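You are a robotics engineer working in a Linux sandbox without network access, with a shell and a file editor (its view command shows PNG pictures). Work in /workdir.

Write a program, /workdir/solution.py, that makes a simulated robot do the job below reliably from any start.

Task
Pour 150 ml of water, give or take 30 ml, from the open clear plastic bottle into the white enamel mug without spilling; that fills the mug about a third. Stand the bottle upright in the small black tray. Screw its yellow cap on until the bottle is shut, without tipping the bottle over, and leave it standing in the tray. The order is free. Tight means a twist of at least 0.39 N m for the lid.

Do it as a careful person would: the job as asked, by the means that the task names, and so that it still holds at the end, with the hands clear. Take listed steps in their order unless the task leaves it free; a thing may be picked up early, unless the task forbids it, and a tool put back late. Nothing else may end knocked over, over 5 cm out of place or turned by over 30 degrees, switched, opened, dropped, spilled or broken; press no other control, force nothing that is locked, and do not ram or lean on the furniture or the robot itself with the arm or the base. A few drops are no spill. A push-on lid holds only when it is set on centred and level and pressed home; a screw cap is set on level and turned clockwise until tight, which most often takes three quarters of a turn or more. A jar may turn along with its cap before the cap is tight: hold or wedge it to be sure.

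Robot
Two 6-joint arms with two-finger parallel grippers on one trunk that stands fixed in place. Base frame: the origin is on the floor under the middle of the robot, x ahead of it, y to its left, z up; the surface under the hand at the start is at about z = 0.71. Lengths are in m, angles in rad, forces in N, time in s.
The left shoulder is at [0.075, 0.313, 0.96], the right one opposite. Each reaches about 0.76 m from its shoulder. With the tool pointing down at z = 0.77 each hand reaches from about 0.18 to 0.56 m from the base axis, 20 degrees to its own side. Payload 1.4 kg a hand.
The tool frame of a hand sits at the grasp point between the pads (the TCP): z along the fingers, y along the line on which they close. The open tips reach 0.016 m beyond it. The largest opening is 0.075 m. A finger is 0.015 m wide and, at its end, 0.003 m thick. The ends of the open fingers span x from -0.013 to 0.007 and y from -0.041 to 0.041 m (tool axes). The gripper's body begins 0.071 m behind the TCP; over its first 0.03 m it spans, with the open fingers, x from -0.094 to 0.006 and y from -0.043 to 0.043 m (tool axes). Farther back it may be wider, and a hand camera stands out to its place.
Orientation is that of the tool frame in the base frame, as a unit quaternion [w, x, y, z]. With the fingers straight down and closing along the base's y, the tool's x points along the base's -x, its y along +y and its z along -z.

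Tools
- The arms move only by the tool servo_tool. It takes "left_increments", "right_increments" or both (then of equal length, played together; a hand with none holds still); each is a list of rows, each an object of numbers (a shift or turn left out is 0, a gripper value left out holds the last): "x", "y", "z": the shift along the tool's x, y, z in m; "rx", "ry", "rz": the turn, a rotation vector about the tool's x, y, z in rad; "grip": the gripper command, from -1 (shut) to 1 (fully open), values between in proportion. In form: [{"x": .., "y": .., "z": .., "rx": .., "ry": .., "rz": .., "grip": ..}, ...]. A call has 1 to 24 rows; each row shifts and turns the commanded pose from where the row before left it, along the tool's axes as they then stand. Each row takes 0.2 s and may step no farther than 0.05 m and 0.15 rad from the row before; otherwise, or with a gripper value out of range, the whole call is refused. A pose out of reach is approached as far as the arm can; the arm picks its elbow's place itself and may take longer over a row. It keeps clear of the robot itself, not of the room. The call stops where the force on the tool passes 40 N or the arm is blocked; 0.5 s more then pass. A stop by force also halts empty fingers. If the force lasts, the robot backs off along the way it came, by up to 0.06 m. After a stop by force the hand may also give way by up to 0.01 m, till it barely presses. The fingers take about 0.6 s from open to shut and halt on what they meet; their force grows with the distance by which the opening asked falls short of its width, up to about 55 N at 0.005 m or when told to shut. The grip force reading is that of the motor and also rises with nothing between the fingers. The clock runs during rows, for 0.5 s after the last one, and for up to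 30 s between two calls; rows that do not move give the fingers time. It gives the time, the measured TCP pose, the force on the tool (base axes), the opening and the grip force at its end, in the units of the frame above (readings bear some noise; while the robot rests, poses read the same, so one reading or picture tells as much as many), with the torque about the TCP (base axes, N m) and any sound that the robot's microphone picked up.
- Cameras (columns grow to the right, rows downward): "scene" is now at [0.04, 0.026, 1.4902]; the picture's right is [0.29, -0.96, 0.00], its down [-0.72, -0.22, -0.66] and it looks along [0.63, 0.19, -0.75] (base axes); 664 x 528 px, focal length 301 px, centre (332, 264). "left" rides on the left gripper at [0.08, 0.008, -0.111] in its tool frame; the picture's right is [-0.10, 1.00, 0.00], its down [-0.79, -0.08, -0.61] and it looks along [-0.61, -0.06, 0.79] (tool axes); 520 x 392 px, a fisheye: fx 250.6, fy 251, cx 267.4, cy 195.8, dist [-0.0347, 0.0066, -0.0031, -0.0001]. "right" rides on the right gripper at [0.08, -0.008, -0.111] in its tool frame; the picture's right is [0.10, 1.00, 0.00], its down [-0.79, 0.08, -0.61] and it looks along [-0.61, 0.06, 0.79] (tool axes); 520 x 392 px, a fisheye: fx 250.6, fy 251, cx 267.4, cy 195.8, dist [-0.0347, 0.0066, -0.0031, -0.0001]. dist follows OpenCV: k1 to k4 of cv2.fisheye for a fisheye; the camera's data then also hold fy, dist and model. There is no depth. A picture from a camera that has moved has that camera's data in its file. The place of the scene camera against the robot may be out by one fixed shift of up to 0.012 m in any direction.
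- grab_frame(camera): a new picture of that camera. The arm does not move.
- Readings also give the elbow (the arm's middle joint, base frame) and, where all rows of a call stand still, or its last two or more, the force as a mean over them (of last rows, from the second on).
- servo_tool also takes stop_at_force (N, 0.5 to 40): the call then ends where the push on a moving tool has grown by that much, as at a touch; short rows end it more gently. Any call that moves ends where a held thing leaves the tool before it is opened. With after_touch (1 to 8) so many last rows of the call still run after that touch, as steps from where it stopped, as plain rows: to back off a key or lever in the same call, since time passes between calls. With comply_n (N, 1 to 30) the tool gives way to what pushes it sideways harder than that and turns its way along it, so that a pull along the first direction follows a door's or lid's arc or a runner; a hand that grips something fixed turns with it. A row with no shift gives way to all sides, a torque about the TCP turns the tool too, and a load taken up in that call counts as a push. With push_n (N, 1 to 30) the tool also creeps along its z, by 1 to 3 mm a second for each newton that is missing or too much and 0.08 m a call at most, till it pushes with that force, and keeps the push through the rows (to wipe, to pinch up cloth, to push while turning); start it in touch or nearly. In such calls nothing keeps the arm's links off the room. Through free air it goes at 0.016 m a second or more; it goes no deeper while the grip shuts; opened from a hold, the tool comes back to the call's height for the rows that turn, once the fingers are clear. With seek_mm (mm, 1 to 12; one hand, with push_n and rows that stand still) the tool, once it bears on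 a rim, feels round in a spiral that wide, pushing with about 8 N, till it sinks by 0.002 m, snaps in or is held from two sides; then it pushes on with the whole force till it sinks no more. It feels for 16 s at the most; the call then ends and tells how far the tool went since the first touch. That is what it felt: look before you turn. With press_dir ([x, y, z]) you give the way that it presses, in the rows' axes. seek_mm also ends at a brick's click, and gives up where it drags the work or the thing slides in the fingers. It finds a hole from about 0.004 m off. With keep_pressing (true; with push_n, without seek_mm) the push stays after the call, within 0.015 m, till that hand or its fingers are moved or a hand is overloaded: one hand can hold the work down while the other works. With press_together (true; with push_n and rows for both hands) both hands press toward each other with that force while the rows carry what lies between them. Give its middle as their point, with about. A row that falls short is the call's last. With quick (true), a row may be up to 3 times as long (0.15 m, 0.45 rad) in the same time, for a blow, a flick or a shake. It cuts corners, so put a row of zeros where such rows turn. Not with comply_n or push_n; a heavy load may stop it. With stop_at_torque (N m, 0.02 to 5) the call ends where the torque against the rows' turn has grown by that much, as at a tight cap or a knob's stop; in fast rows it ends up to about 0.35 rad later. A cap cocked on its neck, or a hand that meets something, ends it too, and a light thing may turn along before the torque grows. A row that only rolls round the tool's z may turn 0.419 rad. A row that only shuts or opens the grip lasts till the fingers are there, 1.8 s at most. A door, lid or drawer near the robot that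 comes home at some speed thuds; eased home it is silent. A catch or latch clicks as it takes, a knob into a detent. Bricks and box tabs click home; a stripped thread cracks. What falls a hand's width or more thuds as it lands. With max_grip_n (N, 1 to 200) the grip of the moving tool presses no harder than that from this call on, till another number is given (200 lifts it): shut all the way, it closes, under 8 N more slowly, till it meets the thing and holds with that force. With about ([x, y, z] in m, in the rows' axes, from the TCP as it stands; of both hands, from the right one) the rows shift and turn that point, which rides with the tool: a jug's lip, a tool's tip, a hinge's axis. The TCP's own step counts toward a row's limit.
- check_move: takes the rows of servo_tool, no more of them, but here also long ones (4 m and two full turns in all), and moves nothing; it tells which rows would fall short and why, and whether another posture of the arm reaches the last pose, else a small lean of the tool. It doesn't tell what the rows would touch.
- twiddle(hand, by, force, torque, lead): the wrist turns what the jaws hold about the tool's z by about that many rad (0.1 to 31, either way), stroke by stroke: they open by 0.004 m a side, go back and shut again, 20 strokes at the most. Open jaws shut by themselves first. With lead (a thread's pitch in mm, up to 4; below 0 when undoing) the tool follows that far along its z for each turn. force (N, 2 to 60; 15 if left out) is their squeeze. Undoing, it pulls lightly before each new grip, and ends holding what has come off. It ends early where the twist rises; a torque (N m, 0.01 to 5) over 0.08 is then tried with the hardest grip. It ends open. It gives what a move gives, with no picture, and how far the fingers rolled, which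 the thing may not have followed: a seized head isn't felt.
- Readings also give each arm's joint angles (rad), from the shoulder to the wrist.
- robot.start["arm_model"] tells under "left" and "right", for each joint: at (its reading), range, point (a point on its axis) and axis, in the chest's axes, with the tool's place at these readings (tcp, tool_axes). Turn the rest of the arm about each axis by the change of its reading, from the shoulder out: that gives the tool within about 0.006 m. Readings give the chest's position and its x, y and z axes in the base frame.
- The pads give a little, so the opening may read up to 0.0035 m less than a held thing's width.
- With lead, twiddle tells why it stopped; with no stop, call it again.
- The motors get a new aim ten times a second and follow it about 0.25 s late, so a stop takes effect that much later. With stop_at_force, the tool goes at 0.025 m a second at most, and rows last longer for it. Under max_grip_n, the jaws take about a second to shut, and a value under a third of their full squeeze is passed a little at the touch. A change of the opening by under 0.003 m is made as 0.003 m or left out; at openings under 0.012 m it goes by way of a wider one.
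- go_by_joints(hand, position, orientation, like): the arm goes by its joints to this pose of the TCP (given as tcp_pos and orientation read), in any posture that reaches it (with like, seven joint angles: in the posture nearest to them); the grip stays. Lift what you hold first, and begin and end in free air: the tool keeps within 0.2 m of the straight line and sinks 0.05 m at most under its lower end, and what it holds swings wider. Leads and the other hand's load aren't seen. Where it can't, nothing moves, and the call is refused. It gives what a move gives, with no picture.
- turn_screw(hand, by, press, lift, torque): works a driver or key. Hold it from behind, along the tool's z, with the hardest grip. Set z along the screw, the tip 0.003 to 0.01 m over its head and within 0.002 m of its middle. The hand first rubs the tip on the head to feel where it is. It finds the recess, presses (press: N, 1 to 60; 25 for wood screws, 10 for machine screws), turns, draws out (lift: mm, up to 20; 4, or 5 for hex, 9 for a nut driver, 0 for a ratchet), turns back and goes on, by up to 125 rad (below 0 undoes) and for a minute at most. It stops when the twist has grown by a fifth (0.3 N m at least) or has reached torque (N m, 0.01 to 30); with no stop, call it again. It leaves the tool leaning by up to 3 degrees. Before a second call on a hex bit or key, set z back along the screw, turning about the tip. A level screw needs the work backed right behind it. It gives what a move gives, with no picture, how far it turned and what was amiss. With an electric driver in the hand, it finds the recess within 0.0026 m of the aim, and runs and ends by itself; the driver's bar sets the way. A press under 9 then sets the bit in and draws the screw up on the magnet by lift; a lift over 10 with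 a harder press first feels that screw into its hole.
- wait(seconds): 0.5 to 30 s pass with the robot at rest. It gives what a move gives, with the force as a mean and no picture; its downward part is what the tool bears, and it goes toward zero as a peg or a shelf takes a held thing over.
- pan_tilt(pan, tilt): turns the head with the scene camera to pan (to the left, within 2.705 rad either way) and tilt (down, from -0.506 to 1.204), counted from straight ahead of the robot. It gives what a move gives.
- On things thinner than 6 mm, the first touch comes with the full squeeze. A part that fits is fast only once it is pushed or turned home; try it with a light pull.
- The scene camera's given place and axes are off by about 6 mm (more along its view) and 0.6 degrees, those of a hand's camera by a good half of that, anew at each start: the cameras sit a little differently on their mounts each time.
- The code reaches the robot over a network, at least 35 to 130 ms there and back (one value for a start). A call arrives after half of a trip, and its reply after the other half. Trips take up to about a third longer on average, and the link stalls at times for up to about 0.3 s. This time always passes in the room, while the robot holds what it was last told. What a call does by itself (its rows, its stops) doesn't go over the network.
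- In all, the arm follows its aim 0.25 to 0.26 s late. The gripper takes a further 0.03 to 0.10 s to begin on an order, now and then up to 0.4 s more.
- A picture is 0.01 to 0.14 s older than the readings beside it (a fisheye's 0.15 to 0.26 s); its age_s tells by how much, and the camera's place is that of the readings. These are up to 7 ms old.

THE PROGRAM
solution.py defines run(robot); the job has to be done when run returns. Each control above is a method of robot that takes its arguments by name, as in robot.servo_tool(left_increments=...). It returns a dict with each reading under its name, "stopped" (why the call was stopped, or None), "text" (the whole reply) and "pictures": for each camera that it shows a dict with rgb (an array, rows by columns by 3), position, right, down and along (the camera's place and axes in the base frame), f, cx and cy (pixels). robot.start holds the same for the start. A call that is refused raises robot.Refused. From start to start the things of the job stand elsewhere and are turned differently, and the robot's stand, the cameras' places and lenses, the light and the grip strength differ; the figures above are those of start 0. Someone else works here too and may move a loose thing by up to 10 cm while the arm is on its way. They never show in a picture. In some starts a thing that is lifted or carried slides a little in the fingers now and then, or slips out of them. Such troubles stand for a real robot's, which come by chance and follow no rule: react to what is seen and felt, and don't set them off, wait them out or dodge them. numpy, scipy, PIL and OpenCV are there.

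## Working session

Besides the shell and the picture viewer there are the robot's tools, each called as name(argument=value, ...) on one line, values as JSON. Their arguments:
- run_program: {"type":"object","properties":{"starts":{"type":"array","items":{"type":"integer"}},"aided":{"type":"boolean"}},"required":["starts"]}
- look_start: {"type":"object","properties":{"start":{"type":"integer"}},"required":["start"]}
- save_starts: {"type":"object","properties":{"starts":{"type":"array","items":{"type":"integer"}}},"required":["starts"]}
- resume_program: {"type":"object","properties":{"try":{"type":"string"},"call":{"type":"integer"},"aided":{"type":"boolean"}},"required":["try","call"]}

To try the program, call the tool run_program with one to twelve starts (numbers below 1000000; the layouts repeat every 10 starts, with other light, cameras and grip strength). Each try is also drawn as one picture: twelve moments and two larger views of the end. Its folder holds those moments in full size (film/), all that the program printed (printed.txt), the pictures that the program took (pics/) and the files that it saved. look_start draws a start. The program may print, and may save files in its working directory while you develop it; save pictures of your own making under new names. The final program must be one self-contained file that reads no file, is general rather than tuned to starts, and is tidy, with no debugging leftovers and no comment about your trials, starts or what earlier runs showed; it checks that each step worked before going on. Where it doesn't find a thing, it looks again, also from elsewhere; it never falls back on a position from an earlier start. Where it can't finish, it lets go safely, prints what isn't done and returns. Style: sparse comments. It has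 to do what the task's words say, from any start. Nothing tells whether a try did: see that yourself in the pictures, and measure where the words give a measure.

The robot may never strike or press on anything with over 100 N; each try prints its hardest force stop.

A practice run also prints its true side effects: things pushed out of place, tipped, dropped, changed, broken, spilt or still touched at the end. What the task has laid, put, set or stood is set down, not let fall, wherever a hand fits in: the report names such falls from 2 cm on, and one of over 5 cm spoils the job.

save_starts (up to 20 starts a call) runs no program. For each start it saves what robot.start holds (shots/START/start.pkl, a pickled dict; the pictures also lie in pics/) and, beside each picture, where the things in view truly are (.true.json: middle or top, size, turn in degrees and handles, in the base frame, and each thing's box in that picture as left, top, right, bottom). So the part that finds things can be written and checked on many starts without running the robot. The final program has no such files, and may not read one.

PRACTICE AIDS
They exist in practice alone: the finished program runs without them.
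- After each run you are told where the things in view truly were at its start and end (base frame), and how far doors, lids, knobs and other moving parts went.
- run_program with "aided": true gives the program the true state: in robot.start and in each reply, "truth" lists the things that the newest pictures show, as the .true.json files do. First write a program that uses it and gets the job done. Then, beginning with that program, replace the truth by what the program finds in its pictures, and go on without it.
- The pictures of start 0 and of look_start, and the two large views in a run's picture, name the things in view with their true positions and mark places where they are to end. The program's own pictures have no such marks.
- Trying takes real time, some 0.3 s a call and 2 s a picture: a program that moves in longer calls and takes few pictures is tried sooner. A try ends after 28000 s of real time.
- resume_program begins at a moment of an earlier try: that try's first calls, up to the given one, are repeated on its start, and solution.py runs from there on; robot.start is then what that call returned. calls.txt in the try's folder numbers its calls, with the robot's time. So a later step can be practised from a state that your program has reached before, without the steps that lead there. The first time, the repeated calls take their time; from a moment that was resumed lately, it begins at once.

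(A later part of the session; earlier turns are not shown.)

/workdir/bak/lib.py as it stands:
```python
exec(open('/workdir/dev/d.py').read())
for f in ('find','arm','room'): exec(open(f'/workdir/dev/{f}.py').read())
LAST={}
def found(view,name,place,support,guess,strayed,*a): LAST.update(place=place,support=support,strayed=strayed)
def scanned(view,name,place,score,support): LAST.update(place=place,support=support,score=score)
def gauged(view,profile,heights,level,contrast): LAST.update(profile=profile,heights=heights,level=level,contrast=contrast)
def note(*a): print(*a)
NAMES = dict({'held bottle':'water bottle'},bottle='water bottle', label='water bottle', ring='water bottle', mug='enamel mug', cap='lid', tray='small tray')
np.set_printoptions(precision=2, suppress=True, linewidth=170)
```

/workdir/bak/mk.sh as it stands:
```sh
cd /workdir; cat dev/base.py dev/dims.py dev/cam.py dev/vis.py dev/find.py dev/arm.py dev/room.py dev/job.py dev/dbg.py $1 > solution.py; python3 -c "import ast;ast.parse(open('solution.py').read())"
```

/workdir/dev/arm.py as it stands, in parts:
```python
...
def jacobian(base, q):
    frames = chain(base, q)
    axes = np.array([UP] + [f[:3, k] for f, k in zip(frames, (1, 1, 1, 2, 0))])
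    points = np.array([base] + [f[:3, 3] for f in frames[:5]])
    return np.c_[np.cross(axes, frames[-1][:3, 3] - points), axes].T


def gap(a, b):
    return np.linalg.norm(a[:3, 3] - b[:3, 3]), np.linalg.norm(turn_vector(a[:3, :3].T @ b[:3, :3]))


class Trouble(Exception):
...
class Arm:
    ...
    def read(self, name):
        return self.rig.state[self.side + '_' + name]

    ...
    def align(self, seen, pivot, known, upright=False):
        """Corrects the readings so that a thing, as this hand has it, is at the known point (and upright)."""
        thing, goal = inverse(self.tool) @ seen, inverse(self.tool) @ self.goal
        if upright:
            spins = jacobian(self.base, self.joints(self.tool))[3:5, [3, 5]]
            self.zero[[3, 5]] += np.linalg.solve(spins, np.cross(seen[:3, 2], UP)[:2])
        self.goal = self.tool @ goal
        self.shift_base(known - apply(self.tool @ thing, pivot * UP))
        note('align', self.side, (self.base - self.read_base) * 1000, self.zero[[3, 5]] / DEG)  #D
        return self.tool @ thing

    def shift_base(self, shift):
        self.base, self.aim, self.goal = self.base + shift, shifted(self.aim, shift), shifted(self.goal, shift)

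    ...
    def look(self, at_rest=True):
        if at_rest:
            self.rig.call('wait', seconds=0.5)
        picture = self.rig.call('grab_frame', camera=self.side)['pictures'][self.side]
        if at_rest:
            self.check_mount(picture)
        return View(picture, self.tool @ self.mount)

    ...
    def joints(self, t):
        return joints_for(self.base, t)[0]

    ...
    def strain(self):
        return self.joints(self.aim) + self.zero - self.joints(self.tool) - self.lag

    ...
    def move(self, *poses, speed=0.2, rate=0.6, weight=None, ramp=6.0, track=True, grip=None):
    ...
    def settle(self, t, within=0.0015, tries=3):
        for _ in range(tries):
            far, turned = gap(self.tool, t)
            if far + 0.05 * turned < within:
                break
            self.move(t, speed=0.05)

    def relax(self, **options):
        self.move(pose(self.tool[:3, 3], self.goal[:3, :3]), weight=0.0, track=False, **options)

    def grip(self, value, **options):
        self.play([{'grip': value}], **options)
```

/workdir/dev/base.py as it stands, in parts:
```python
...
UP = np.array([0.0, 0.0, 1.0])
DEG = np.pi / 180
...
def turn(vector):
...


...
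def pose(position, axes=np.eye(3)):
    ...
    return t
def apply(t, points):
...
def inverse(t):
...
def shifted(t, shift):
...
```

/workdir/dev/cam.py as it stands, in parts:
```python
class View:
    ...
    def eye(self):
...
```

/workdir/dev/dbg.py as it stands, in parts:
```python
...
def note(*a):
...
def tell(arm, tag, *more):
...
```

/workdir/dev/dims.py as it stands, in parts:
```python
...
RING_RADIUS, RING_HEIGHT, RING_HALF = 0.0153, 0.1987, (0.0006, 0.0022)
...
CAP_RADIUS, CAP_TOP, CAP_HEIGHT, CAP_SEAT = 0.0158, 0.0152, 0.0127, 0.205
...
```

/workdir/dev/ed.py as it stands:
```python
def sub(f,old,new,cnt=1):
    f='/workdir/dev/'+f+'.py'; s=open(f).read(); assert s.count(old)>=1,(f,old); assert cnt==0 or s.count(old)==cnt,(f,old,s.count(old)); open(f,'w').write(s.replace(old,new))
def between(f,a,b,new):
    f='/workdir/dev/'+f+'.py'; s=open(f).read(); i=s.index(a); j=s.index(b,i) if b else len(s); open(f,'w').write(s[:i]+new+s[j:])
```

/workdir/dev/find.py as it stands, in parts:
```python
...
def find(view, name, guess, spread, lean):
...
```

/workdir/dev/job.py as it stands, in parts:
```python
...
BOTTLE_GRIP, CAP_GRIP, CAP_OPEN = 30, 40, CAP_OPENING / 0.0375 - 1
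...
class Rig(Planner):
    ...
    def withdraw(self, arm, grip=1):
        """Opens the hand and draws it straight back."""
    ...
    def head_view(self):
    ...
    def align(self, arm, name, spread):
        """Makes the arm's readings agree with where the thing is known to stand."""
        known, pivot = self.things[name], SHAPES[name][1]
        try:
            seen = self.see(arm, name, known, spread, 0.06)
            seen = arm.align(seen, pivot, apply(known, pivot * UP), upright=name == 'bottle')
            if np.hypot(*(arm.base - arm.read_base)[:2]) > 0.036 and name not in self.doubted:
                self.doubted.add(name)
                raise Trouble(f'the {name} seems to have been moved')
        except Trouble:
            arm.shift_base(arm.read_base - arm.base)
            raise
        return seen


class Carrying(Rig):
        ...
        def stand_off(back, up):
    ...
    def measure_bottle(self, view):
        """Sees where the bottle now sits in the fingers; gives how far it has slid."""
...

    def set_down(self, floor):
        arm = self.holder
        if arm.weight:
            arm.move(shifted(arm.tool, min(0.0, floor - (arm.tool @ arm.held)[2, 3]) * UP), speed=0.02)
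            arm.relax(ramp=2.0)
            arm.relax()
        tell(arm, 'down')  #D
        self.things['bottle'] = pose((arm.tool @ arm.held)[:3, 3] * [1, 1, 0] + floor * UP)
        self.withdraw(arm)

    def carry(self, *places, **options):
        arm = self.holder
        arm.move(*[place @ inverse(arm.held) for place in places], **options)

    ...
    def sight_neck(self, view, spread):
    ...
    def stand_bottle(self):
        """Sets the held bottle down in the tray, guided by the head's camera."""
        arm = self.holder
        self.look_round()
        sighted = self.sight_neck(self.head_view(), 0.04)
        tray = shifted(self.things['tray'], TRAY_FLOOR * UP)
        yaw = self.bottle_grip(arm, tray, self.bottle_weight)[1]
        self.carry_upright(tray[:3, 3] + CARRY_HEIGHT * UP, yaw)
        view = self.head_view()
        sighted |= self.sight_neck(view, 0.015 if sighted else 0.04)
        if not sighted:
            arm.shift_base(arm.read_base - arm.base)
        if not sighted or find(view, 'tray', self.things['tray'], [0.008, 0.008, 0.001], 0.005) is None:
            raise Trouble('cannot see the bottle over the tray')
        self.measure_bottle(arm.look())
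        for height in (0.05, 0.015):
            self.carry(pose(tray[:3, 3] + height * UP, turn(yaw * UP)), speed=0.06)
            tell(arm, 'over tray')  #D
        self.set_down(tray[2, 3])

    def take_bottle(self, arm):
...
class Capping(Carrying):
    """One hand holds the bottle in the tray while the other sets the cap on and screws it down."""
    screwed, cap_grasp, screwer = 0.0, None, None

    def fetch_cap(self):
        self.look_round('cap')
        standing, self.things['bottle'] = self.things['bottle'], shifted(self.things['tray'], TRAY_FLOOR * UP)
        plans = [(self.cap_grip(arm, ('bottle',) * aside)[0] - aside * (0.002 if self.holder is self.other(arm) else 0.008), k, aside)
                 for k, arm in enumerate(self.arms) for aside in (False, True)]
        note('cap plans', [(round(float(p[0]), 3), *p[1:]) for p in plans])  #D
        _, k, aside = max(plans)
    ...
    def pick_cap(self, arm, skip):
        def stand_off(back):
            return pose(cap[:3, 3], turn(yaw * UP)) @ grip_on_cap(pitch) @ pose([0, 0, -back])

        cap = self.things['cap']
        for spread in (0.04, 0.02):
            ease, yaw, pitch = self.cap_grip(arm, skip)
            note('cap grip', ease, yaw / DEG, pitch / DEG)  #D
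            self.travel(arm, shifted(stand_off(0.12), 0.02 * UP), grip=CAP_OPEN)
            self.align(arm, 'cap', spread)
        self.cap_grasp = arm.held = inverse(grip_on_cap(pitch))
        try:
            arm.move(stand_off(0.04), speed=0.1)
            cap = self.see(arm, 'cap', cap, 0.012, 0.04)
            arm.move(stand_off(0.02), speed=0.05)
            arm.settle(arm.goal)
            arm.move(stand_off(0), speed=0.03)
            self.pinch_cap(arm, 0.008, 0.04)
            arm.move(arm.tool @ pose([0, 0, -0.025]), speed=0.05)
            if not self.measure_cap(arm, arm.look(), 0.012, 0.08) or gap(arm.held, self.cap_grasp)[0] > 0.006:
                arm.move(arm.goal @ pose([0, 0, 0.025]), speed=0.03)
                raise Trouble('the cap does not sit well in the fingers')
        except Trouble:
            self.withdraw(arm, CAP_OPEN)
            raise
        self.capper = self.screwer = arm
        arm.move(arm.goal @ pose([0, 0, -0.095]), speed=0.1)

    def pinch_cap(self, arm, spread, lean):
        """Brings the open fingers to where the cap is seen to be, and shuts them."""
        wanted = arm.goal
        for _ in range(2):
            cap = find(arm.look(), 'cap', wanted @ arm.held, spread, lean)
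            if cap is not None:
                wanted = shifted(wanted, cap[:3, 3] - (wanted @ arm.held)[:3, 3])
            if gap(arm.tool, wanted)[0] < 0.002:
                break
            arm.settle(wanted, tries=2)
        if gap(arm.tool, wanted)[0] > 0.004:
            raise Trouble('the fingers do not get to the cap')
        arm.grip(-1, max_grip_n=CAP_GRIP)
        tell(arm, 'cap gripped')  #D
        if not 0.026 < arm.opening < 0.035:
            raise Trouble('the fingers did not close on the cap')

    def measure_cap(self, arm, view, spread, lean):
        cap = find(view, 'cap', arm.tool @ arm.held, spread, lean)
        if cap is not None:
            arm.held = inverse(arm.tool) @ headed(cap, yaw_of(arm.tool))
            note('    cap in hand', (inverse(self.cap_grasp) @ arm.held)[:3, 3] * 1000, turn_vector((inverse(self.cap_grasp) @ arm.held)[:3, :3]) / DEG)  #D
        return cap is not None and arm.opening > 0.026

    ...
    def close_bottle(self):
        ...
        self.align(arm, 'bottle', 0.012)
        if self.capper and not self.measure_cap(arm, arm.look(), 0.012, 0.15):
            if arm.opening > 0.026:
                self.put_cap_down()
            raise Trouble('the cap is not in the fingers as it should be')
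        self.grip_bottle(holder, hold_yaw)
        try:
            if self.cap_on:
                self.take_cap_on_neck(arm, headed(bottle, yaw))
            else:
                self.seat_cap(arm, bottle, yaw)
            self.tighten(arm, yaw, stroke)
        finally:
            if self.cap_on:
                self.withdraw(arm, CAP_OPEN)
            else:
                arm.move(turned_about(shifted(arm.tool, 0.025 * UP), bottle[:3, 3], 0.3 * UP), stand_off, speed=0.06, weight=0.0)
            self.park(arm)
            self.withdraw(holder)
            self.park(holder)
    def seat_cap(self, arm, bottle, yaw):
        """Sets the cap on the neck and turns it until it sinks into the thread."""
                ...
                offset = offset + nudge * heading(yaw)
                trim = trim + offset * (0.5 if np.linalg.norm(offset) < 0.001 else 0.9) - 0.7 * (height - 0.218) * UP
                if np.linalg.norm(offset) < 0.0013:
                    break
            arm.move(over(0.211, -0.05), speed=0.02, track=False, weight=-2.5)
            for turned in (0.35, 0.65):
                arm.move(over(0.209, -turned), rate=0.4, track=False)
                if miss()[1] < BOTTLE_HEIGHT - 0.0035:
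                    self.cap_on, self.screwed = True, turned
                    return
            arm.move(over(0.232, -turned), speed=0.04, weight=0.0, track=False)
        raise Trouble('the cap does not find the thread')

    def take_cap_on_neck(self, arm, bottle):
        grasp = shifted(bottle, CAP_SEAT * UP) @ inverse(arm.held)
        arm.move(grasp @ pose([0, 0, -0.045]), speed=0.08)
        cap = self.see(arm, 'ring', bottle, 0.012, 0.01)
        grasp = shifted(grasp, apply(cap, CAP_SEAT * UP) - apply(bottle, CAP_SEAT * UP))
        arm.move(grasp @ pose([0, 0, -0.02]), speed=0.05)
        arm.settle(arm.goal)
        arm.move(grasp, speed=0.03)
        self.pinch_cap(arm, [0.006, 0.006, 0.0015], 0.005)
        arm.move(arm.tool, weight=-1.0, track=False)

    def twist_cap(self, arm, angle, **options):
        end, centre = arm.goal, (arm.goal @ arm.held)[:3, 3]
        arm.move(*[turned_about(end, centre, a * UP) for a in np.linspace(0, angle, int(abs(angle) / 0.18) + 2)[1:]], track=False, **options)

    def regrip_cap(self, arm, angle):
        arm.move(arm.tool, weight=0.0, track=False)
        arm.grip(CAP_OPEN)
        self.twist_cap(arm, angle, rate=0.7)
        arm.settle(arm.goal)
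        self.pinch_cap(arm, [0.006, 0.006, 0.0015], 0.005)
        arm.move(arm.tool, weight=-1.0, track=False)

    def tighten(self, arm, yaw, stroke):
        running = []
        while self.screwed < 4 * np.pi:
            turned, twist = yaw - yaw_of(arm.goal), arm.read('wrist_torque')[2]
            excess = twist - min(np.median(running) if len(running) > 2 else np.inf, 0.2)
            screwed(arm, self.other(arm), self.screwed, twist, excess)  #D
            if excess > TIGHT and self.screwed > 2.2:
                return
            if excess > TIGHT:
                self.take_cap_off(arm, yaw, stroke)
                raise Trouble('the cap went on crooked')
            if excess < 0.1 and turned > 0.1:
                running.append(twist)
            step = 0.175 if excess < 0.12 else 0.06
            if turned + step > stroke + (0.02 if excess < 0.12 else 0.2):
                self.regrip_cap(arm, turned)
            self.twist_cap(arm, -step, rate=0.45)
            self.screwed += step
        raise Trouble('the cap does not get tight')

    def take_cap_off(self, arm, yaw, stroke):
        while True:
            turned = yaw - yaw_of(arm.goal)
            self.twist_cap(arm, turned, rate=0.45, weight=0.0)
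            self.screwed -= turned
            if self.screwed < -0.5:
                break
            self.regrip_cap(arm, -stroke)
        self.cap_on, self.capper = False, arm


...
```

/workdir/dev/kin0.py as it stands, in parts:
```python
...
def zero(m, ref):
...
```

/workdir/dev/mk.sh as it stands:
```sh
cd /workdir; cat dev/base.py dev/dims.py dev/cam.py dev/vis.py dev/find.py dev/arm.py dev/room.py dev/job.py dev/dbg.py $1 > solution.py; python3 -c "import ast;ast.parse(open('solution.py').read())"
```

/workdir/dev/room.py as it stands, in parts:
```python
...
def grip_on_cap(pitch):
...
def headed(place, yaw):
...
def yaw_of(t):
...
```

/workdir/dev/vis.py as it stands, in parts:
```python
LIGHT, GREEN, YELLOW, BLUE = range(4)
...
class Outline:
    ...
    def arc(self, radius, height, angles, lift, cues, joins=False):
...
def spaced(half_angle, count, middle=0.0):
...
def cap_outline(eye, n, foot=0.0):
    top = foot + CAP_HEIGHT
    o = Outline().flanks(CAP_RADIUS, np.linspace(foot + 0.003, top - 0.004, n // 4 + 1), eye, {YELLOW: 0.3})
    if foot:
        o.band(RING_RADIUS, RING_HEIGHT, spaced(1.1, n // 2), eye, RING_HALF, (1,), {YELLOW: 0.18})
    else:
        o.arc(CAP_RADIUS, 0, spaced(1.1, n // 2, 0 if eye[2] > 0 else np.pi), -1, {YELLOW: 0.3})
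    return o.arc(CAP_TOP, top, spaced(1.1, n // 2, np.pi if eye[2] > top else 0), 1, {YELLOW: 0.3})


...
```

```bash
cd /workdir && python3 - <<'EOF'
exec(open('/workdir/dev/ed.py').read())
between('arm',"        if upright:\n","        self.goal = self.tool @ goal","""        for _ in range(2 * upright):
            spins = jacobian(self.base, self.joints(self.tool))[3:5, 3:]
            self.zero[3:] += np.linalg.pinv(spins) @ np.cross((self.tool @ thing)[:3, 2], UP)[:2]
""")
sub('arm',"self.zero[[3, 5]] / DEG)","self.zero[3:] / DEG)")
sub('arm',"""            far, turned = gap(self.tool, t)
            if far + 0.05 * turned < within:
                break
            self.move(t, speed=0.05)
""","""            far, turned = gap(self.tool, t)
            note(f'      settle {far * 1000:.1f}', (self.joints(t) - self.joints(self.tool)) * 1000, 'lead', (self.strain() + self.lag) * 1000, 'lag', self.lag * 1000)  #D
            if far + 0.05 * turned < within:
                break
            self.move(t, speed=0.05)
        else:  #D
            note(f'      settle {gap(self.tool, t)[0] * 1000:.1f}', (self.joints(t) - self.joints(self.tool)) * 1000, 'lead', (self.strain() + self.lag) * 1000, 'lag', self.lag * 1000, 'end')  #D
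""")
sub('vis',"""eye, {YELLOW: 0.3})
    if foot:""","""eye, {YELLOW: 0.2, LIGHT: -0.7})
    if foot:""")
sub('vis',"-1, {YELLOW: 0.3})\n    return o.arc(CAP_TOP, top, spaced(1.1, n // 2, np.pi if eye[2] > top else 0), 1, {YELLOW: 0.3})",
 "-1, {YELLOW: 0.25})\n    return o.arc(CAP_TOP, top, spaced(1.1, n // 2, np.pi if eye[2] > top else 0), 1, {YELLOW: 0.2, LIGHT: 0.4})")
sub('job',"> 0.036 and name","> 0.04 and name")
sub('job',"""        view = self.head_view()
        sighted |= self.sight_neck(view, 0.015 if sighted else 0.04)
        if not sighted:
            arm.shift_base(arm.read_base - arm.base)
        if not sighted or find(view, 'tray', self.things['tray'], [0.008, 0.008, 0.001], 0.005) is None:
            raise Trouble('cannot see the bottle over the tray')
        self.measure_bottle(arm.look())
        for height in (0.05, 0.015):
            self.carry(pose(tray[:3, 3] + height * UP, turn(yaw * UP)), speed=0.06)
            tell(arm, 'over tray')  #D
        self.set_down(tray[2, 3])
""","""        if not self.sight_neck(self.head_view(), 0.015 if sighted else 0.04) and not sighted:
            arm.shift_base(arm.read_base - arm.base)
            raise Trouble('cannot see the bottle over the tray')
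        self.measure_bottle(arm.look())
        for height, speed in ((0.05, 0.06), (0.01, 0.03)):
            self.carry(pose(tray[:3, 3] + height * UP, turn(yaw * UP)), speed=speed)
            tell(arm, 'over tray')  #D
        self.set_down(tray[2, 3], 0.012)
""")
between('job',"    def set_down(self, floor):","    def carry(self","""    def set_down(self, floor, within=np.inf):
        arm = self.holder
        if arm.weight:
            arm.move(shifted(arm.tool, min(0.0, floor - (arm.tool @ arm.held)[2, 3]) * UP), speed=0.02)
            tell(arm, 'touch')  #D
            if (arm.tool @ arm.held)[2, 3] > floor + within:
                arm.move(shifted(arm.goal, 0.06 * UP), speed=0.05, track=False)
                raise Trouble('the bottle meets something above the floor of the tray')
            arm.relax(ramp=2.0)
            arm.relax()
        tell(arm, 'down')  #D
        self.things['bottle'] = pose((arm.tool @ arm.held)[:3, 3] * [1, 1, 0] + floor * UP)
        self.withdraw(arm)

""")
between('job',"            arm.move(stand_off(0.04), speed=0.1)","            arm.move(arm.tool @ pose([0, 0, -0.025])","""            for back, spread in ((0.04, 0.012), (0.015, 0.006)):
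                arm.move(stand_off(back), speed=0.08)
                seen = find(arm.look(), 'cap', pose(cap[:3, 3]), spread, 0.04)
                cap = cap if seen is None else seen
            arm.move(stand_off(0), speed=0.03)
            self.pinch_cap(arm, arm.goal)
""")
between('job',"    def pinch_cap(","    def measure_cap","""    def pinch_cap(self, arm, t):
        arm.settle(t, 0.002, 4)
        if gap(arm.tool, t)[0] > 0.005:
            raise Trouble('the fingers do not get to the cap')
        arm.grip(-1, max_grip_n=CAP_GRIP)
        tell(arm, 'cap gripped')  #D
        if not 0.026 < arm.opening < 0.035:
            raise Trouble('the fingers did not close on the cap')

""")
sub('job',"self.cap_grasp = arm.held = inverse(grip_on_cap(pitch))","arm.held = self.cap_grasp = inverse(grip_on_cap(pitch))")
sub('job',"""                self.take_cap_on_neck(arm, headed(bottle, yaw))
            else:
                self.seat_cap(arm, bottle, yaw)
""","""                self.neck = bottle
                arm.move(self.on_neck(yaw) @ pose([0, 0, -0.045]), speed=0.08)
                self.sight_ring(arm, 0.012)
                arm.move(self.on_neck(yaw), speed=0.04)
                self.grip_on_neck(arm, yaw)
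            else:
                self.seat_cap(arm, bottle, yaw)
""")
sub('job',"""                    self.cap_on, self.screwed = True, turned
""","""                    self.cap_on, self.screwed, self.neck = True, turned, pose((arm.tool @ arm.held)[:3, 3] - CAP_SEAT * UP)
""")
sub('job',"screwed, cap_grasp, screwer = 0.0, None, None","screwed, cap_grasp, screwer, neck = 0.0, None, None, None")
between('job',"    def take_cap_on_neck(","    def twist_cap","""    def on_neck(self, yaw):
        return shifted(headed(self.neck, yaw), (CAP_SEAT - 0.001) * UP) @ self.cap_grip_pose

    def sight_ring(self, arm, spread):
        ring = find(arm.look(), 'ring', self.neck, spread, 0.02)
        if ring is not None:
            self.neck = pose(apply(ring, RING_HEIGHT * UP) - RING_HEIGHT * UP)

    def grip_on_neck(self, arm, yaw):
        self.sight_ring(arm, 0.007)
        arm.held = inverse(self.cap_grip_pose)
        self.pinch_cap(arm, self.on_neck(yaw))
        arm.move(arm.tool, weight=-1.0, track=False)

""")
between('job',"    def regrip_cap(","    def tighten","""    def regrip_cap(self, arm, yaw):
        arm.move(arm.tool, weight=0.0, track=False)
        arm.grip(CAP_OPEN)
        yaws = np.linspace(yaw_of(arm.goal), yaw, 8)[1:]
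        arm.bias = np.zeros(6)
        arm.move(*[self.on_neck(a) for a in yaws], rate=0.7, track=False)
        self.grip_on_neck(arm, yaw)

""")
sub('job',"self.regrip_cap(arm, turned)","self.regrip_cap(arm, yaw)")
sub('job',"self.regrip_cap(arm, -stroke)","self.regrip_cap(arm, yaw - stroke)")
sub('job',"@ self.cap_grip_pose","@ inverse(self.cap_grasp)")
sub('job',"arm.held = inverse(self.cap_grip_pose)","arm.held = self.cap_grasp")
EOF
sh dev/mk.sh; cat dev/reg.py; python3 dev/reg.py "026:6 026:1 026:5 026:8 026:9 024:7 024:4 023:3" "cap" | cut -c1-170 | tail -60
```

```text
exec(open('/workdir/dev/lib.py').read())
# reg.py "RUN:START ..." names [threshold mm]
names=sys.argv[2].split(','); thr=float(sys.argv[3]) if len(sys.argv)>3 else 2; tot=[]; 
for w in sys.argv[1].split():
    S=load(w)
    for i,s in enumerate(S):
        for name,guess,spread,lean,place,support in s.get('args',[]):
            if name not in names: continue
            if name=='mug' and np.max(spread)<0.01 and i%6: continue
            v=View(s['pic'],s.get('place')); t0=time.time(); r=find(v,name,guess,spread,lean); dt=time.time()-t0; P=SHAPES[name][1]*UP
            d=(apply(LAST['place'],P)-apply(place,P))*1000; tot.append((support.mean(),LAST['support'].mean(),dt,r is not None))
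            if np.abs(d).max()>thr or r is None or LAST['support'].min()<0.35: print(w,i,name,'sp',np.max(spread),'d',d,'old',support,'new',LAST['support'],r is not None,f'{dt:.2f}s')
print(len(tot),np.mean(tot,0))
026:1 85 cap sp 0.006 d [ 1.63 -0.3  -0.79] old [0.65 0.51 0.18] new [0.98 0.68 0.69] False 0.05s
026:1 86 cap sp 0.006 d [ 0.77 -0.04 -0.56] old [0.58 0.47 0.15] new [0.98 0.65 0.48] False 0.05s
026:5 98 cap sp 0.006 d [ 0.03  0.09 -0.06] old [0.79 0.2  1.  ] new [0.99 0.21 1.  ] True 0.05s
026:5 99 cap sp 0.006 d [-0.24 -0.49  0.02] old [0.5  0.7  0.97] new [0.5  0.82 1.  ] False 0.05s
026:5 100 cap sp 0.006 d [ 0.94  2.19 -0.52] old [0.73 0.32 0.99] new [0.99 0.28 1.  ] True 0.05s
026:8 72 cap sp 0.006 d [-1.44  0.76  0.31] old [0.37 0.45 0.63] new [0.76 0.59 1.  ] False 0.04s
026:8 73 cap sp 0.006 d [ 1.77 -0.53 -0.34] old [0.1  0.08 0.  ] new [0.28 0.12 0.  ] False 0.04s
026:8 74 cap sp 0.006 d [-0.13  0.   -0.  ] old [0.08 0.   0.  ] new [0.2 0.  0. ] False 0.04s
026:8 75 cap sp 0.006 d [ 0.01  0.02 -0.  ] old [0.06 0.   0.  ] new [0.14 0.   0.  ] False 0.05s
026:8 76 cap sp 0.006 d [ 0.03 -0.07  0.  ] old [0.04 0.   0.  ] new [0.16 0.   0.  ] False 0.04s
024:4 55 cap sp 0.008 d [-0.05 -0.03  0.  ] old [0.98 0.89 0.01] new [1.   0.96 0.08] True 0.04s
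137 [0.72 0.87 0.08 0.94]
```

run_program(starts=[1,2,5,6,9], aided=true)

```text
start 1: the program ran to its end; ended at 386 s after 310 calls; force stops 0; side effects: none; picture: runs/027_start1/film.png
truly, at the start (base frame, m): water bottle middle [0.521, 0.209, 0.816], turned -91.0 degrees; enamel mug middle [0.72, -0.045, 0.75], turned -90.0 degrees; small tray middle [0.523, 0.005, 0.725], turned 9.0 degrees; scrap scale tare button middle [0.479, -0.27, 0.729], slid to -0.0 (shut 0.0, open 0.002); finished copper bundle middle [0.55, -0.41, 0.737], turned -105.0 degrees; scrap scale middle [0.565, -0.215, 0.719], turned -90.0 degrees; copper bin middle [0.57, -0.405, 0.752], turned -90.0 degrees; finished copper bundle middle [0.635, -0.4, 0.737], turned -80.0 degrees; plastic bin middle [0.57, -0.575, 0.752], turned -90.0 degrees; copper wire ball middle [0.471, 0.537, 0.728], turned -62.0 degrees; plain winding frame middle [0.55, 0.631, 0.791], turned -53.0 degrees
truly, at the end (base frame, m): water bottle middle [0.527, 0.015, 0.82], turned -147.0 degrees; enamel mug middle [0.72, -0.045, 0.75], turned -90.0 degrees; small tray middle [0.524, 0.005, 0.725], turned 9.0 degrees; scrap scale tare button middle [0.479, -0.27, 0.729], slid to -0.0 (shut 0.0, open 0.002); copper wire ball middle [0.471, 0.537, 0.728], turned -62.0 degrees; finished copper bundle middle [0.55, -0.41, 0.737], turned -105.0 degrees; copper bin middle [0.57, -0.405, 0.752], turned -90.0 degrees; plain winding frame middle [0.55, 0.631, 0.791], turned -53.0 degrees; plastic bin middle [0.57, -0.575, 0.752], turned -90.0 degrees; finished copper bundle middle [0.635, -0.4, 0.737], turned -80.0 degrees; copper wire middle [0.607, 0.594, 0.771]; scrap scale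 middle [0.565, -0.215, 0.719], turned -90.0 degrees; nearly stripped stator middle [0.583, 0.656, 0.791], turned -53.0 degrees; lid middle [0.527, 0.015, 0.924], turned 21.0 degrees
truly, parts that move: scrap scale tare button slides from 0 (shut) to 2 (open) mm: -0 at the start, -0 to -0 on the way, -0 at the end; pliers handle turns from 0 (shut) to 32 (open) degrees: 0 at the start, 0 to 0 on the way, 0 at the end
Done: about 155 ml are in the mug and the shut bottle stands in the tray.

start 2: the program ran to its end; ended at 464 s after 353 calls; force stops 0; side effects: none; picture: runs/027_start2/film.png
truly, at the start (base frame, m): water bottle middle [0.524, 0.126, 0.816], turned 86.0 degrees; enamel mug middle [0.618, -0.137, 0.75], turned 88.0 degrees; small tray middle [0.473, -0.071, 0.725], turned -105.0 degrees; scrap scale tare button middle [0.429, -0.37, 0.729], slid to -0.0 (shut 0.0, open 0.002); scrap scale middle [0.515, -0.315, 0.719], turned -90.0 degrees; finished copper bundle middle [0.5, -0.51, 0.737], turned -105.0 degrees; copper bin middle [0.52, -0.505, 0.752], turned -90.0 degrees; finished copper bundle middle [0.585, -0.5, 0.737], turned -80.0 degrees; lid middle [0.62, -0.02, 0.716], turned -90.0 degrees; pliers handle middle [0.769, -0.262, 0.721], turned to 0.0 degrees (shut 0.0, open 32.0); plastic bin middle [0.52, -0.675, 0.752], turned -90.0 degrees; copper wire ball middle [0.421, 0.437, 0.728], turned -62.0 degrees; combination pliers middle [0.815, -0.272, 0.72], turned -138.0 degrees
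truly, at the end (base frame, m): water bottle middle [0.474, -0.067, 0.82], turned 77.0 degrees; enamel mug middle [0.618, -0.137, 0.75], turned 88.0 degrees; small tray middle [0.471, -0.072, 0.725], turned -105.0 degrees; scrap scale tare button middle [0.429, -0.37, 0.729], slid to -0.0 (shut 0.0, open 0.002); copper wire ball middle [0.421, 0.437, 0.728], turned -62.0 degrees; plain winding frame middle [0.5, 0.531, 0.791], turned -53.0 degrees; nearly stripped stator middle [0.533, 0.556, 0.791], turned -53.0 degrees; finished copper bundle middle [0.5, -0.51, 0.737], turned -105.0 degrees; copper wire middle [0.557, 0.494, 0.771]; copper bin middle [0.52, -0.505, 0.752], turned -90.0 degrees; scrap scale middle [0.515, -0.315, 0.719], turned -90.0 degrees; terminal winding frame middle [0.566, 0.581, 0.792], turned -53.0 degrees; lid middle [0.474, -0.067, 0.924], turned 16.0 degrees; finished copper bundle middle [0.585, -0.5, 0.737], turned -80.0 degrees; plastic bin middle [0.52, -0.675, 0.752], turned -90.0 degrees
truly, parts that move: scrap scale tare button slides from 0 (shut) to 2 (open) mm: -0 at the start, -0 to -0 on the way, -0 at the end; pliers handle turns from 0 (shut) to 32 (open) degrees: 0 at the start, 0 to 0 on the way, 0 at the end
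Trouble: the left arm stopped: stopped in row 3 (left hand): the held thing left the tool; the commanded pose is now the measured one.
Trouble: the left arm stopped: stopped in row 3 (left hand): the held thing left the tool; the commanded pose is now the measured one.
Done: about 153 ml are in the mug and the shut bottle stands in the tray.

start 5: the program ran to its end; ended at 572 s after 462 calls; force stops 0; side effects: none; picture: runs/027_start5/film.png
truly, at the start (base frame, m): water bottle middle [0.547, 0.179, 0.816], turned -58.0 degrees; enamel mug middle [0.72, -0.145, 0.75], turned -90.0 degrees; small tray middle [0.527, 0.026, 0.725], turned -75.0 degrees; scrap scale tare button middle [0.479, -0.37, 0.729], slid to -0.0 (shut 0.0, open 0.002); scrap scale middle [0.565, -0.315, 0.719], turned -90.0 degrees; finished copper bundle middle [0.55, -0.51, 0.737], turned -105.0 degrees; copper bin middle [0.57, -0.505, 0.752], turned -90.0 degrees; finished copper bundle middle [0.635, -0.5, 0.737], turned -80.0 degrees; lid middle [0.67, -0.02, 0.716], turned -90.0 degrees; copper wire ball middle [0.471, 0.437, 0.728], turned -62.0 degrees; plastic bin middle [0.57, -0.675, 0.752], turned -90.0 degrees
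truly, at the end (base frame, m): water bottle middle [0.518, 0.032, 0.82], turned -97.0 degrees; enamel mug middle [0.72, -0.145, 0.75], turned -90.0 degrees; small tray middle [0.53, 0.022, 0.725], turned -75.0 degrees; copper wire ball middle [0.471, 0.437, 0.728], turned -62.0 degrees; scrap scale tare button middle [0.479, -0.37, 0.729], slid to -0.0 (shut 0.0, open 0.002); plain winding frame middle [0.55, 0.531, 0.791], turned -53.0 degrees; finished copper bundle middle [0.55, -0.51, 0.737], turned -105.0 degrees; nearly stripped stator middle [0.583, 0.556, 0.791], turned -53.0 degrees; copper wire middle [0.607, 0.494, 0.771]; copper bin middle [0.57, -0.505, 0.752], turned -90.0 degrees; scrap scale middle [0.565, -0.315, 0.719], turned -90.0 degrees; terminal winding frame middle [0.616, 0.581, 0.792], turned -53.0 degrees; lid middle [0.518, 0.032, 0.924], turned 56.0 degrees; finished copper bundle middle [0.635, -0.5, 0.737], turned -80.0 degrees
truly, parts that move: scrap scale tare button slides from 0 (shut) to 2 (open) mm: -0 at the start, -0 to -0 on the way, -0 at the end; pliers handle turns from 0 (shut) to 32 (open) degrees: 0 at the start, 0 to 0 on the way, 0 at the end
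Trouble: the right arm stopped: stopped in row 4 (right hand): the held thing left the tool; the commanded pose is now the measured one.
Trouble: the right arm stopped: stopped in row 3 (right hand): the held thing left the tool; the commanded pose is now the measured one.
Trouble: the fingers do not get to the cap.
Done: about 146 ml are in the mug and the shut bottle stands in the tray.

start 6: the program ran to its end; ended at 463 s after 356 calls; force stops 0; side effects: none; picture: runs/027_start6/film.png
truly, at the start (base frame, m): water bottle middle [0.453, 0.178, 0.816], turned -29.0 degrees; enamel mug middle [0.607, -0.116, 0.75], turned -77.0 degrees; small tray middle [0.486, 0.049, 0.725], turned -175.0 degrees; scrap scale tare button middle [0.429, -0.37, 0.729], slid to -0.0 (shut 0.0, open 0.002); scrap scale middle [0.515, -0.315, 0.719], turned -90.0 degrees; finished copper bundle middle [0.5, -0.51, 0.737], turned -105.0 degrees; copper bin middle [0.52, -0.505, 0.752], turned -90.0 degrees; finished copper bundle middle [0.585, -0.5, 0.737], turned -80.0 degrees; copper wire ball middle [0.421, 0.437, 0.728], turned -62.0 degrees; plain winding frame middle [0.5, 0.531, 0.791], turned -53.0 degrees; nearly stripped stator middle [0.533, 0.556, 0.791], turned -53.0 degrees; lid middle [0.62, -0.02, 0.716], turned -90.0 degrees; pliers handle middle [0.769, -0.262, 0.721], turned to 0.0 degrees (shut 0.0, open 32.0); terminal winding frame middle [0.566, 0.581, 0.792], turned -53.0 degrees; copper wire middle [0.557, 0.494, 0.771]; plastic bin middle [0.52, -0.675, 0.752], turned -90.0 degrees
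truly, at the end (base frame, m): water bottle middle [0.491, 0.056, 0.82], turned -72.0 degrees; enamel mug middle [0.607, -0.116, 0.75], turned -77.0 degrees; small tray middle [0.488, 0.051, 0.725], turned -175.0 degrees; scrap scale tare button middle [0.429, -0.37, 0.729], slid to -0.0 (shut 0.0, open 0.002); copper wire ball middle [0.421, 0.437, 0.728], turned -62.0 degrees; plain winding frame middle [0.5, 0.531, 0.791], turned -53.0 degrees; finished copper bundle middle [0.5, -0.51, 0.737], turned -105.0 degrees; nearly stripped stator middle [0.533, 0.556, 0.791], turned -53.0 degrees; copper bin middle [0.52, -0.505, 0.752], turned -90.0 degrees; copper wire middle [0.557, 0.494, 0.771]; scrap scale middle [0.515, -0.315, 0.719], turned -90.0 degrees; terminal winding frame middle [0.566, 0.581, 0.792], turned -53.0 degrees; lid middle [0.491, 0.056, 0.924], turned 73.0 degrees; finished copper bundle middle [0.585, -0.5, 0.737], turned -80.0 degrees; plastic bin middle [0.52, -0.675, 0.752], turned -90.0 degrees
truly, parts that move: scrap scale tare button slides from 0 (shut) to 2 (open) mm: -0 at the start, -0 to -0 on the way, -0 at the end; pliers handle turns from 0 (shut) to 32 (open) degrees: 0 at the start, 0 to 0 on the way, 0 at the end
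Trouble: the cap seems to have been moved.
Trouble: the cap does not sit well in the fingers.
Trouble: the cap does not sit well in the fingers.
Done: about 150 ml are in the mug and the shut bottle stands in the tray.

start 9: the program ran to its end; ended at 350 s after 280 calls; force stops 0; side effects: none; picture: runs/027_start9/film.png
truly, at the start (base frame, m): water bottle middle [0.555, 0.235, 0.816], turned 69.0 degrees; enamel mug middle [0.72, -0.045, 0.75], turned -90.0 degrees; small tray middle [0.495, -0.004, 0.725], turned 94.0 degrees; scrap scale tare button middle [0.479, -0.27, 0.729], slid to -0.0 (shut 0.0, open 0.002); finished copper bundle middle [0.55, -0.41, 0.737], turned -105.0 degrees; scrap scale middle [0.565, -0.215, 0.719], turned -90.0 degrees; copper bin middle [0.57, -0.405, 0.752], turned -90.0 degrees; finished copper bundle middle [0.635, -0.4, 0.737], turned -80.0 degrees; plastic bin middle [0.57, -0.575, 0.752], turned -90.0 degrees; copper wire ball middle [0.471, 0.537, 0.728], turned -62.0 degrees
truly, at the end (base frame, m): water bottle middle [0.517, -0.006, 0.82], turned 53.0 degrees; enamel mug middle [0.72, -0.045, 0.75], turned -90.0 degrees; small tray middle [0.497, -0.006, 0.725], turned 94.0 degrees; scrap scale tare button middle [0.479, -0.27, 0.729], slid to -0.0 (shut 0.0, open 0.002); copper wire ball middle [0.471, 0.537, 0.728], turned -62.0 degrees; finished copper bundle middle [0.55, -0.41, 0.737], turned -105.0 degrees; copper bin middle [0.57, -0.405, 0.752], turned -90.0 degrees; plain winding frame middle [0.55, 0.631, 0.791], turned -53.0 degrees; plastic bin middle [0.57, -0.575, 0.752], turned -90.0 degrees; finished copper bundle middle [0.635, -0.4, 0.737], turned -80.0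 degrees; scrap scale middle [0.565, -0.215, 0.719], turned -90.0 degrees; copper wire middle [0.607, 0.594, 0.771]; nearly stripped stator middle [0.583, 0.656, 0.791], turned -53.0 degrees
truly, parts that move: scrap scale tare button slides from 0 (shut) to 2 (open) mm: -0 at the start, -0 to -0 on the way, -0 at the end; pliers handle turns from 0 (shut) to 32 (open) degrees: 0 at the start, 0 to 0 on the way, 0 at the end
Trouble: the bottle meets something above the floor of the tray.
Trouble: the left arm stopped: stopped in row 1 (left hand): the arm was blocked; the commanded pose is now the measured one.
Trouble: cannot see the bottle over the tray.
Trouble: cannot see the bottle over the tray.
Trouble: cannot see the bottle over the tray.
Trouble: cannot see the bottle over the tray.
Trouble: cannot see the bottle over the tray.
Trouble: cannot see the bottle over the tray.
Trouble: cannot see the bottle over the tray.
Trouble: cannot see the bottle over the tray.
Not done: screw the cap on; stand the bottle in the tray.
```

```bash
cd /workdir && f(){ grep -v "level\|mount\|  mug\|tilt\|volume\|scan\|settle" runs/027_start$1/log.txt | cut -c1-150; }; f 9 | grep -B8 -A22 -m1 "TROUBLE"; echo ==2; f 2 | grep -B4 -A1 TROUBLE; echo == 5; f 5 | grep -B4 -A1 TROUBLE; echo == 6; f 6 | grep -B5 -A0 TROUBLE; grep -h " touch \| down " runs/027_start[1256]/log.txt | cut -c1-140
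```

```text
[47s c36 p8] align left [30.48  8.38 -2.18] [ 4.72 -2.53 -0.05]
[52s c38 p9]   ring [ 502.08   -8.66 1015.27] moved [-3.52 -2.   -0.03] sup [0.42] stray 0.2
[52s c38 p9] align left [26.96  6.39 -2.22] [ 4.72 -2.53 -0.05]
[53s c40 p10]   held bottle [502.52  -8.86 906.  ] moved [ 0.06 -0.01  0.  ] sup [0.73 1.   0.68] stray 0.0
[53s c40 p10]     in hand [  5.2    0.24 110.52] [-0.41  0.08 -0.06]
[55s c41 p10] over tray left [510.84  -7.17 875.15] err [-0.55 -0.22  1.13] W 4.28 lead 51 w 0.0587 ('true', [0.496, -0.004, 0.866], 0)
[57s c42 p10] over tray left [512.83  -5.11 837.21] err [1.44 1.84 3.19] W 4.53 lead 54 w 0.0587 ('true', [0.497, -0.002, 0.821], 2)
[59s c43 p10] touch left [516.62  -8.67 836.7 ] err [ 3.8  -3.56 12.68] W 2.91 lead 41 w 0.0587 ('true', [0.502, -0.006, 0.822], 3)
[61s c44 p10] TROUBLE the bottle meets something above the floor of the tray
[65s c47 p11]   held bottle [484.2  229.37 921.39] moved [ 0.02 -0.08 -5.97] sup [0.84 1.   0.59] stray 0.3
[65s c47 p11]     in hand [  6.44   0.19 116.33] [-0.35 -0.9  -0.33]
[66s c49 p12] plans [('left', 0.03, np.float64(-0.001)), ('right', np.float64(0.008), np.float64(0.006))]
[70s c50 p12] !! servo_tool stopped in row 1 (left hand): the arm was blocked; the commanded pose is now the measured one None
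[70s c50 p12] TROUBLE the left arm stopped: stopped in row 1 (left hand): the arm was blocked; the commanded pose is now the measured one
[73s c53 p13]   held bottle [486.9  227.49 930.69] moved [0.   0.   0.01] sup [0.83 1.   0.58] stray 0.0
[73s c53 p13]     in hand [  6.45   0.18 116.32] [-0.35 -0.93 -0.35]
[74s c55 p14] plans [('left', 0.03, np.float64(-0.001)), ('right', np.float64(0.007), np.float64(0.007))]
[78s c58 p15]   held bottle [486.14 228.88 928.58] moved [-0.01 -0.01  0.07] sup [0.84 1.   0.58] stray 0.0
[78s c58 p15]     in hand [  6.53   0.2  116.22] [-0.35 -1.12 -0.32]
[80s c61 p17]   ring [ 474.27  236.17 1035.94] moved [3.61 1.31 0.01] sup [0.61] stray 0.1
[80s c61 p17] align left [30.58  7.7  -2.21] [ 4.72 -2.53 -0.05]
[85s c63 p18]   ring [ 504.66  -10.53 1017.44] moved [-1.44 -2.07 -0.03] sup [0.39] stray 0.1
[86s c65 p19]   held bottle [507.79  -9.76 908.64] moved [-0.11  0.07 -0.34] sup [0.77 0.88 0.64] stray 0.0
[86s c65 p19]     in hand [  6.31   0.23 116.65] [-0.38 -0.36 -0.2 ]
[88s c66 p19] over tray left [514.54  -9.26 876.59] err [ 0.04 -0.07 -3.55] W 4.03 lead 53 w 0.0587 ('true', [0.494, -0.007, 0.855], 3)
[90s c67 p19] over tray left [514.46  -8.76 843.15] err [-0.05  0.43  3.01] W 3.98 lead 51 w 0.0587 ('true', [0.494, -0.007, 0.822], 3)
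[92s c68 p19] touch left [519.55 -11.14 842.14] err [ 5.09 -2.38 11.97] W 2.36 lead 42 w 0.0587 ('true', [0.5, -0.009, 0.821], 1)
[95s c70 p19] down left [520.14 -13.98 839.89] err [-0.15 -1.52 -1.06] W -0.64 lead 16 w 0.0587 ('true', [0.501, -0.011, 0.821], 0)
[119s c82 p21]   bottle [501.86  -3.23 839.34] moved [-18.78   9.79  -4.16] sup [0.4  1.   0.94 0.75] stray 0.5
[119s c82 p21] align right [15.06  6.35 -2.76] [-0.7  -2.89 -3.26]
[122s c85 p22]   bottle [522.4  -14.11 844.34] moved [ 1.77 -1.1   0.84] sup [0.45 1.   0.66 0.72] stray 0.1
==2
[31s c18 p3]   label [541.99 125.32 800.5 ] moved [ 0.14 -1.41  0.5 ] sup [0.83 1.   0.52] stray 0.2
[33s c19 p3] gripped left [546.49 127.28 817.34] err [ 0.68 -0.06 -0.66] W 0.31 lead 7 w 0.0589 ('true', [0.524, 0.126, 0.817], 0)
[37s c21 p3] !! servo_tool stopped in row 3 (left hand): the held thing left the tool; the commanded pose is now the measured one None
[37s c21 p3] down left [554.22 126.46 870.04] err [0. 0. 0.] W 0.00 lead 6 w 0.0451 ('true', [0.524, 0.125, 0.817], 1)
[42s c25 p3] TROUBLE the left arm stopped: stopped in row 3 (left hand): the held thing left the tool; the commanded pose is now the measured one
[49s c29 p4] plans [('left', np.float64(0.028), np.float64(-0.002)), ('right', np.float64(0.007), np.float64(0.02))]
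--
[72s c43 p7]   label [540.56 126.05 800.19] moved [-0.05 -1.89  0.19] sup [0.84 1.   0.65] stray 0.2
[74s c44 p7] gripped left [545.83 127.54 817.87] err [ 1.27 -1.02 -0.13] W 0.22 lead 9 w 0.059 ('true', [0.523, 0.128, 0.817], 0)
[78s c46 p7] !! servo_tool stopped in row 3 (left hand): the held thing left the tool; the commanded pose is now the measured one None
[78s c46 p7] down left [553.59 128.25 874.11] err [0. 0. 0.] W -0.00 lead 7 w 0.0422 ('true', [0.524, 0.127, 0.817], 1)
[82s c50 p7] TROUBLE the left arm stopped: stopped in row 3 (left hand): the held thing left the tool; the commanded pose is now the measured one
[90s c54 p8] plans [('left', np.float64(0.028), np.float64(0.001)), ('right', np.float64(0.007), np.float64(0.02))]
== 5
[94s c63 p14] gripped right [537.35  27.31 823.67] err [-0.74  2.46  1.06] W -0.03 lead 18 w 0.06 ('true', [0.529, 0.022, 0.821], 0)
[99s c67 p15]   held bottle [532.71  26.31 834.91] moved [-0.11 -0.26  0.19] sup [0.77 1.   0.88] stray 0.0
[99s c67 p15]     in hand [  4.62   0.39 107.61] [ 0.62 -0.11  0.28]
[102s c69 p15] !! servo_tool stopped in row 4 (right hand): the held thing left the tool; the commanded pose is now the measured one None
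[102s c69 p15] TROUBLE the right arm stopped: stopped in row 4 (right hand): the held thing left the tool; the commanded pose is now the measured one
[112s c76 p16] plans [('left', np.float64(0.028), np.float64(-0.024)), ('right', np.float64(0.027), np.float64(0.02))]
--
[136s c94 p20]   label [534.5   22.22 805.9 ] moved [ 0.44 -0.05  0.93] sup [0.84 1.   0.88] stray 0.1
[138s c95 p20] gripped right [536.08  25.71 821.72] err [ 0.66 -0.52 -1.21] W 0.47 lead 29 w 0.06 ('true', [0.528, 0.018, 0.82], 0)
[142s c97 p20] !! servo_tool stopped in row 3 (right hand): the held thing left the tool; the commanded pose is now the measured one None
[142s c97 p20] down right [542.04  32.69 878.25] err [0. 0. 0.] W 0.00 lead 19 w 0.043 ('true', [0.531, 0.017, 0.821], 1)
[146s c101 p20] TROUBLE the right arm stopped: stopped in row 3 (right hand): the held thing left the tool; the commanded pose is now the measured one
[152s c104 p21] plans [('left', np.float64(0.028), np.float64(-0.024)), ('right', np.float64(0.027), np.float64(0.02))]
--
[454s c375 p102] screw 160 T 0.16 ex 0.07 hold -0.01 w 0.0304 z 929.7
[455s c376 p102] screw 170 T 0.08 ex -0.01 hold -0.02 w 0.0304 z 928.5
[456s c377 p102] screw 180 T 0.11 ex 0.02 hold 0.03 w 0.0304 z 927.7
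[463s c382 p103]   ring [524.39  33.48 910.26] moved [-1.18  0.3  -0.54] sup [0.94] stray 0.2
[487s c397 p103] TROUBLE the fingers do not get to the cap
[488s c399 p104] screwing 0.04689395102393196 -57.52287343231909 69.0408008031487 59.99999999999999
== 6
[120s c111 p43] touch left [509.69  59.08 826.38] err [ 0.98 -1.76  2.74] W 2.92 lead 31 w 0.0588 ('true', [0.494, 0.047, 0.821], 1)
[123s c113 p43] down left [509.94  57.35 824.83] err [-0.7  -0.19 -0.9 ] W -0.25 lead 7 w 0.0588 ('true', [0.495, 0.047, 0.821], 1)
[136s c121 p44] cap grip -0.004910997757893035 -70.01741664690836 40.0
[147s c124 p45]   cap [625.29 -18.63 713.12] moved [-17.2   -9.89  -2.88] sup [1.   0.99 0.77] stray 0.4
[147s c124 p45] align left [37.54 24.56  5.58] [ 3.25 -1.12  2.69]
[147s c124 p45] TROUBLE the cap seems to have been moved
--
[200s c156 p54] align left [36.07 20.74  6.22] [ 3.25 -1.12  2.69]
[203s c159 p55]   cap [641.85  -7.96 720.83] moved [-0.55  0.8   4.83] sup [0.93 0.83 0.46] stray 0.4
[205s c162 p56]   cap [641.99  -7.26 721.1 ] moved [0.31 0.69 0.27] sup [0.61 0.5  0.37] stray 0.1
[208s c164 p56] cap gripped left [638.84  -0.44 733.91] err [-0.85  0.35  0.28] W -0.10 lead 10 w 0.0305 ('true', [0.456, -0.215, 0.938], 9)
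[210s c167 p57]   cap [626.2   35.12 738.95] moved [-4.42 22.75  8.34] sup [0.48 0.55 0.25] stray 1.9
[216s c172 p57] TROUBLE the cap does not sit well in the fingers
--
[274s c207 p67] align left [36.93 22.15  5.31] [ 3.25 -1.12  2.69]
[277s c210 p68]   cap [638.21  -9.76 720.14] moved [-0.05  1.5   4.14] sup [0.65 0.7  0.68] stray 0.3
[280s c213 p69]   cap [638.28  -9.37 720.64] moved [0.21 0.45 0.49] sup [0.6  0.41 0.39] stray 0.1
[282s c215 p69] cap gripped left [638.09  -2.22 734.32] err [ 1.61 -0.4   1.54] W 0.01 lead 8 w 0.0307 ('true', [0.492, 0.053, 0.82], 0)
[285s c218 p70]   cap [633.68   4.5  727.7 ] moved [ 2.41 -7.71 -1.94] sup [0.42 0.66 0.05] stray 0.6
[291s c223 p70] TROUBLE the cap does not sit well in the fingers
[58s c38 p9] touch left [525.35  11.01 825.19] err [1.78 0.02 4.77] W 4.28 lead 33 w 0.0589 ('true', [0.524, 0.006, 0.821], 2)
[61s c40 p9] down left [525.98  10.99 823.09] err [-0.09  0.09 -1.  ] W -0.14 lead 9 w 0.0589 ('true', [0.525, 0.006, 0.821], 2)
[199s c168 p57] touch right [523.83  15.62 822.78] err [0.95 0.43 3.32] W 2.65 lead 33 w 0.0604 ('true', [0.521, 0.011, 0.821], 2)
[202s c170 p57] down right [522.89  18.07 821.1 ] err [-1.2   1.79 -1.  ] W 0.05 lead 4 w 0.0604 ('true', [0.522, 0.012, 0.821], 2)
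[37s c21 p3] down left [554.22 126.46 870.04] err [0. 0. 0.] W 0.00 lead 6 w 0.0451 ('true', [0.524, 0.125, 0.817], 1)
[78s c46 p7] down left [553.59 128.25 874.11] err [0. 0. 0.] W -0.00 lead 7 w 0.0422 ('true', [0.524, 0.127, 0.817], 1)
[137s c85 p17] touch left [493.77 -78.29 835.02] err [ 2.86 -2.86  7.44] W 4.10 lead 28 w 0.0587 ('true', [0.48, -0.073, 0.821], 1)
[141s c87 p17] down left [494.76 -79.52 833.56] err [ 0.11 -0.3  -0.6 ] W -0.54 lead 13 w 0.0587 ('true', [0.481, -0.074, 0.821], 1)
[278s c214 p66] touch right [489.24 -70.18 823.38] err [0.33 0.81 2.35] W 2.73 lead 24 w 0.059 ('true', [0.473, -0.069, 0.821], 1)
[280s c216 p66] down right [489.12 -69.39 822.67] err [-0.2  0.3 -0.2] W 0.04 lead 5 w 0.059 ('true', [0.474, -0.069, 0.821], 1)
[53s c35 p9] touch left [530.89  27.56 829.48] err [ 2.08 -2.13  6.51] W 4.08 lead 49 w 0.0588 ('true', [0.529, 0.023, 0.821], 1)
[57s c37 p9] down left [531.31  26.83 826.54] err [-0.09 -0.19 -1.18] W -0.56 lead 13 w 0.0588 ('true', [0.529, 0.023, 0.821], 0)
[142s c97 p20] down right [542.04  32.69 878.25] err [0. 0. 0.] W 0.00 lead 19 w 0.043 ('true', [0.531, 0.017, 0.821], 1)
[274s c224 p70] touch right [528.46  34.87 835.55] err [0.48 1.   3.15] W 3.27 lead 49 w 0.0587 ('true', [0.518, 0.036, 0.822], 1)
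[277s c226 p70] down right [526.31  37.17 832.98] err [-0.47  0.79 -1.  ] W 0.21 lead 17 w 0.0587 ('true', [0.518, 0.036, 0.821], 1)
[120s c111 p43] touch left [509.69  59.08 826.38] err [ 0.98 -1.76  2.74] W 2.92 lead 31 w 0.0588 ('true', [0.494, 0.047, 0.821], 1)
[123s c113 p43] down left [509.94  57.35 824.83] err [-0.7  -0.19 -0.9 ] W -0.25 lead 7 w 0.0588 ('true', [0.495, 0.047, 0.821], 1)
[243s c191 p64] touch right [509.53  63.16 833.83] err [1.63 1.23 2.89] W 2.88 lead 33 w 0.0586 ('true', [0.49, 0.051, 0.821], 0)
[246s c193 p64] down right [511.12  63.95 832.85] err [ 0.5   0.3  -0.99] W -0.23 lead 6 w 0.0586 ('true', [0.491, 0.053, 0.821], 0)
```

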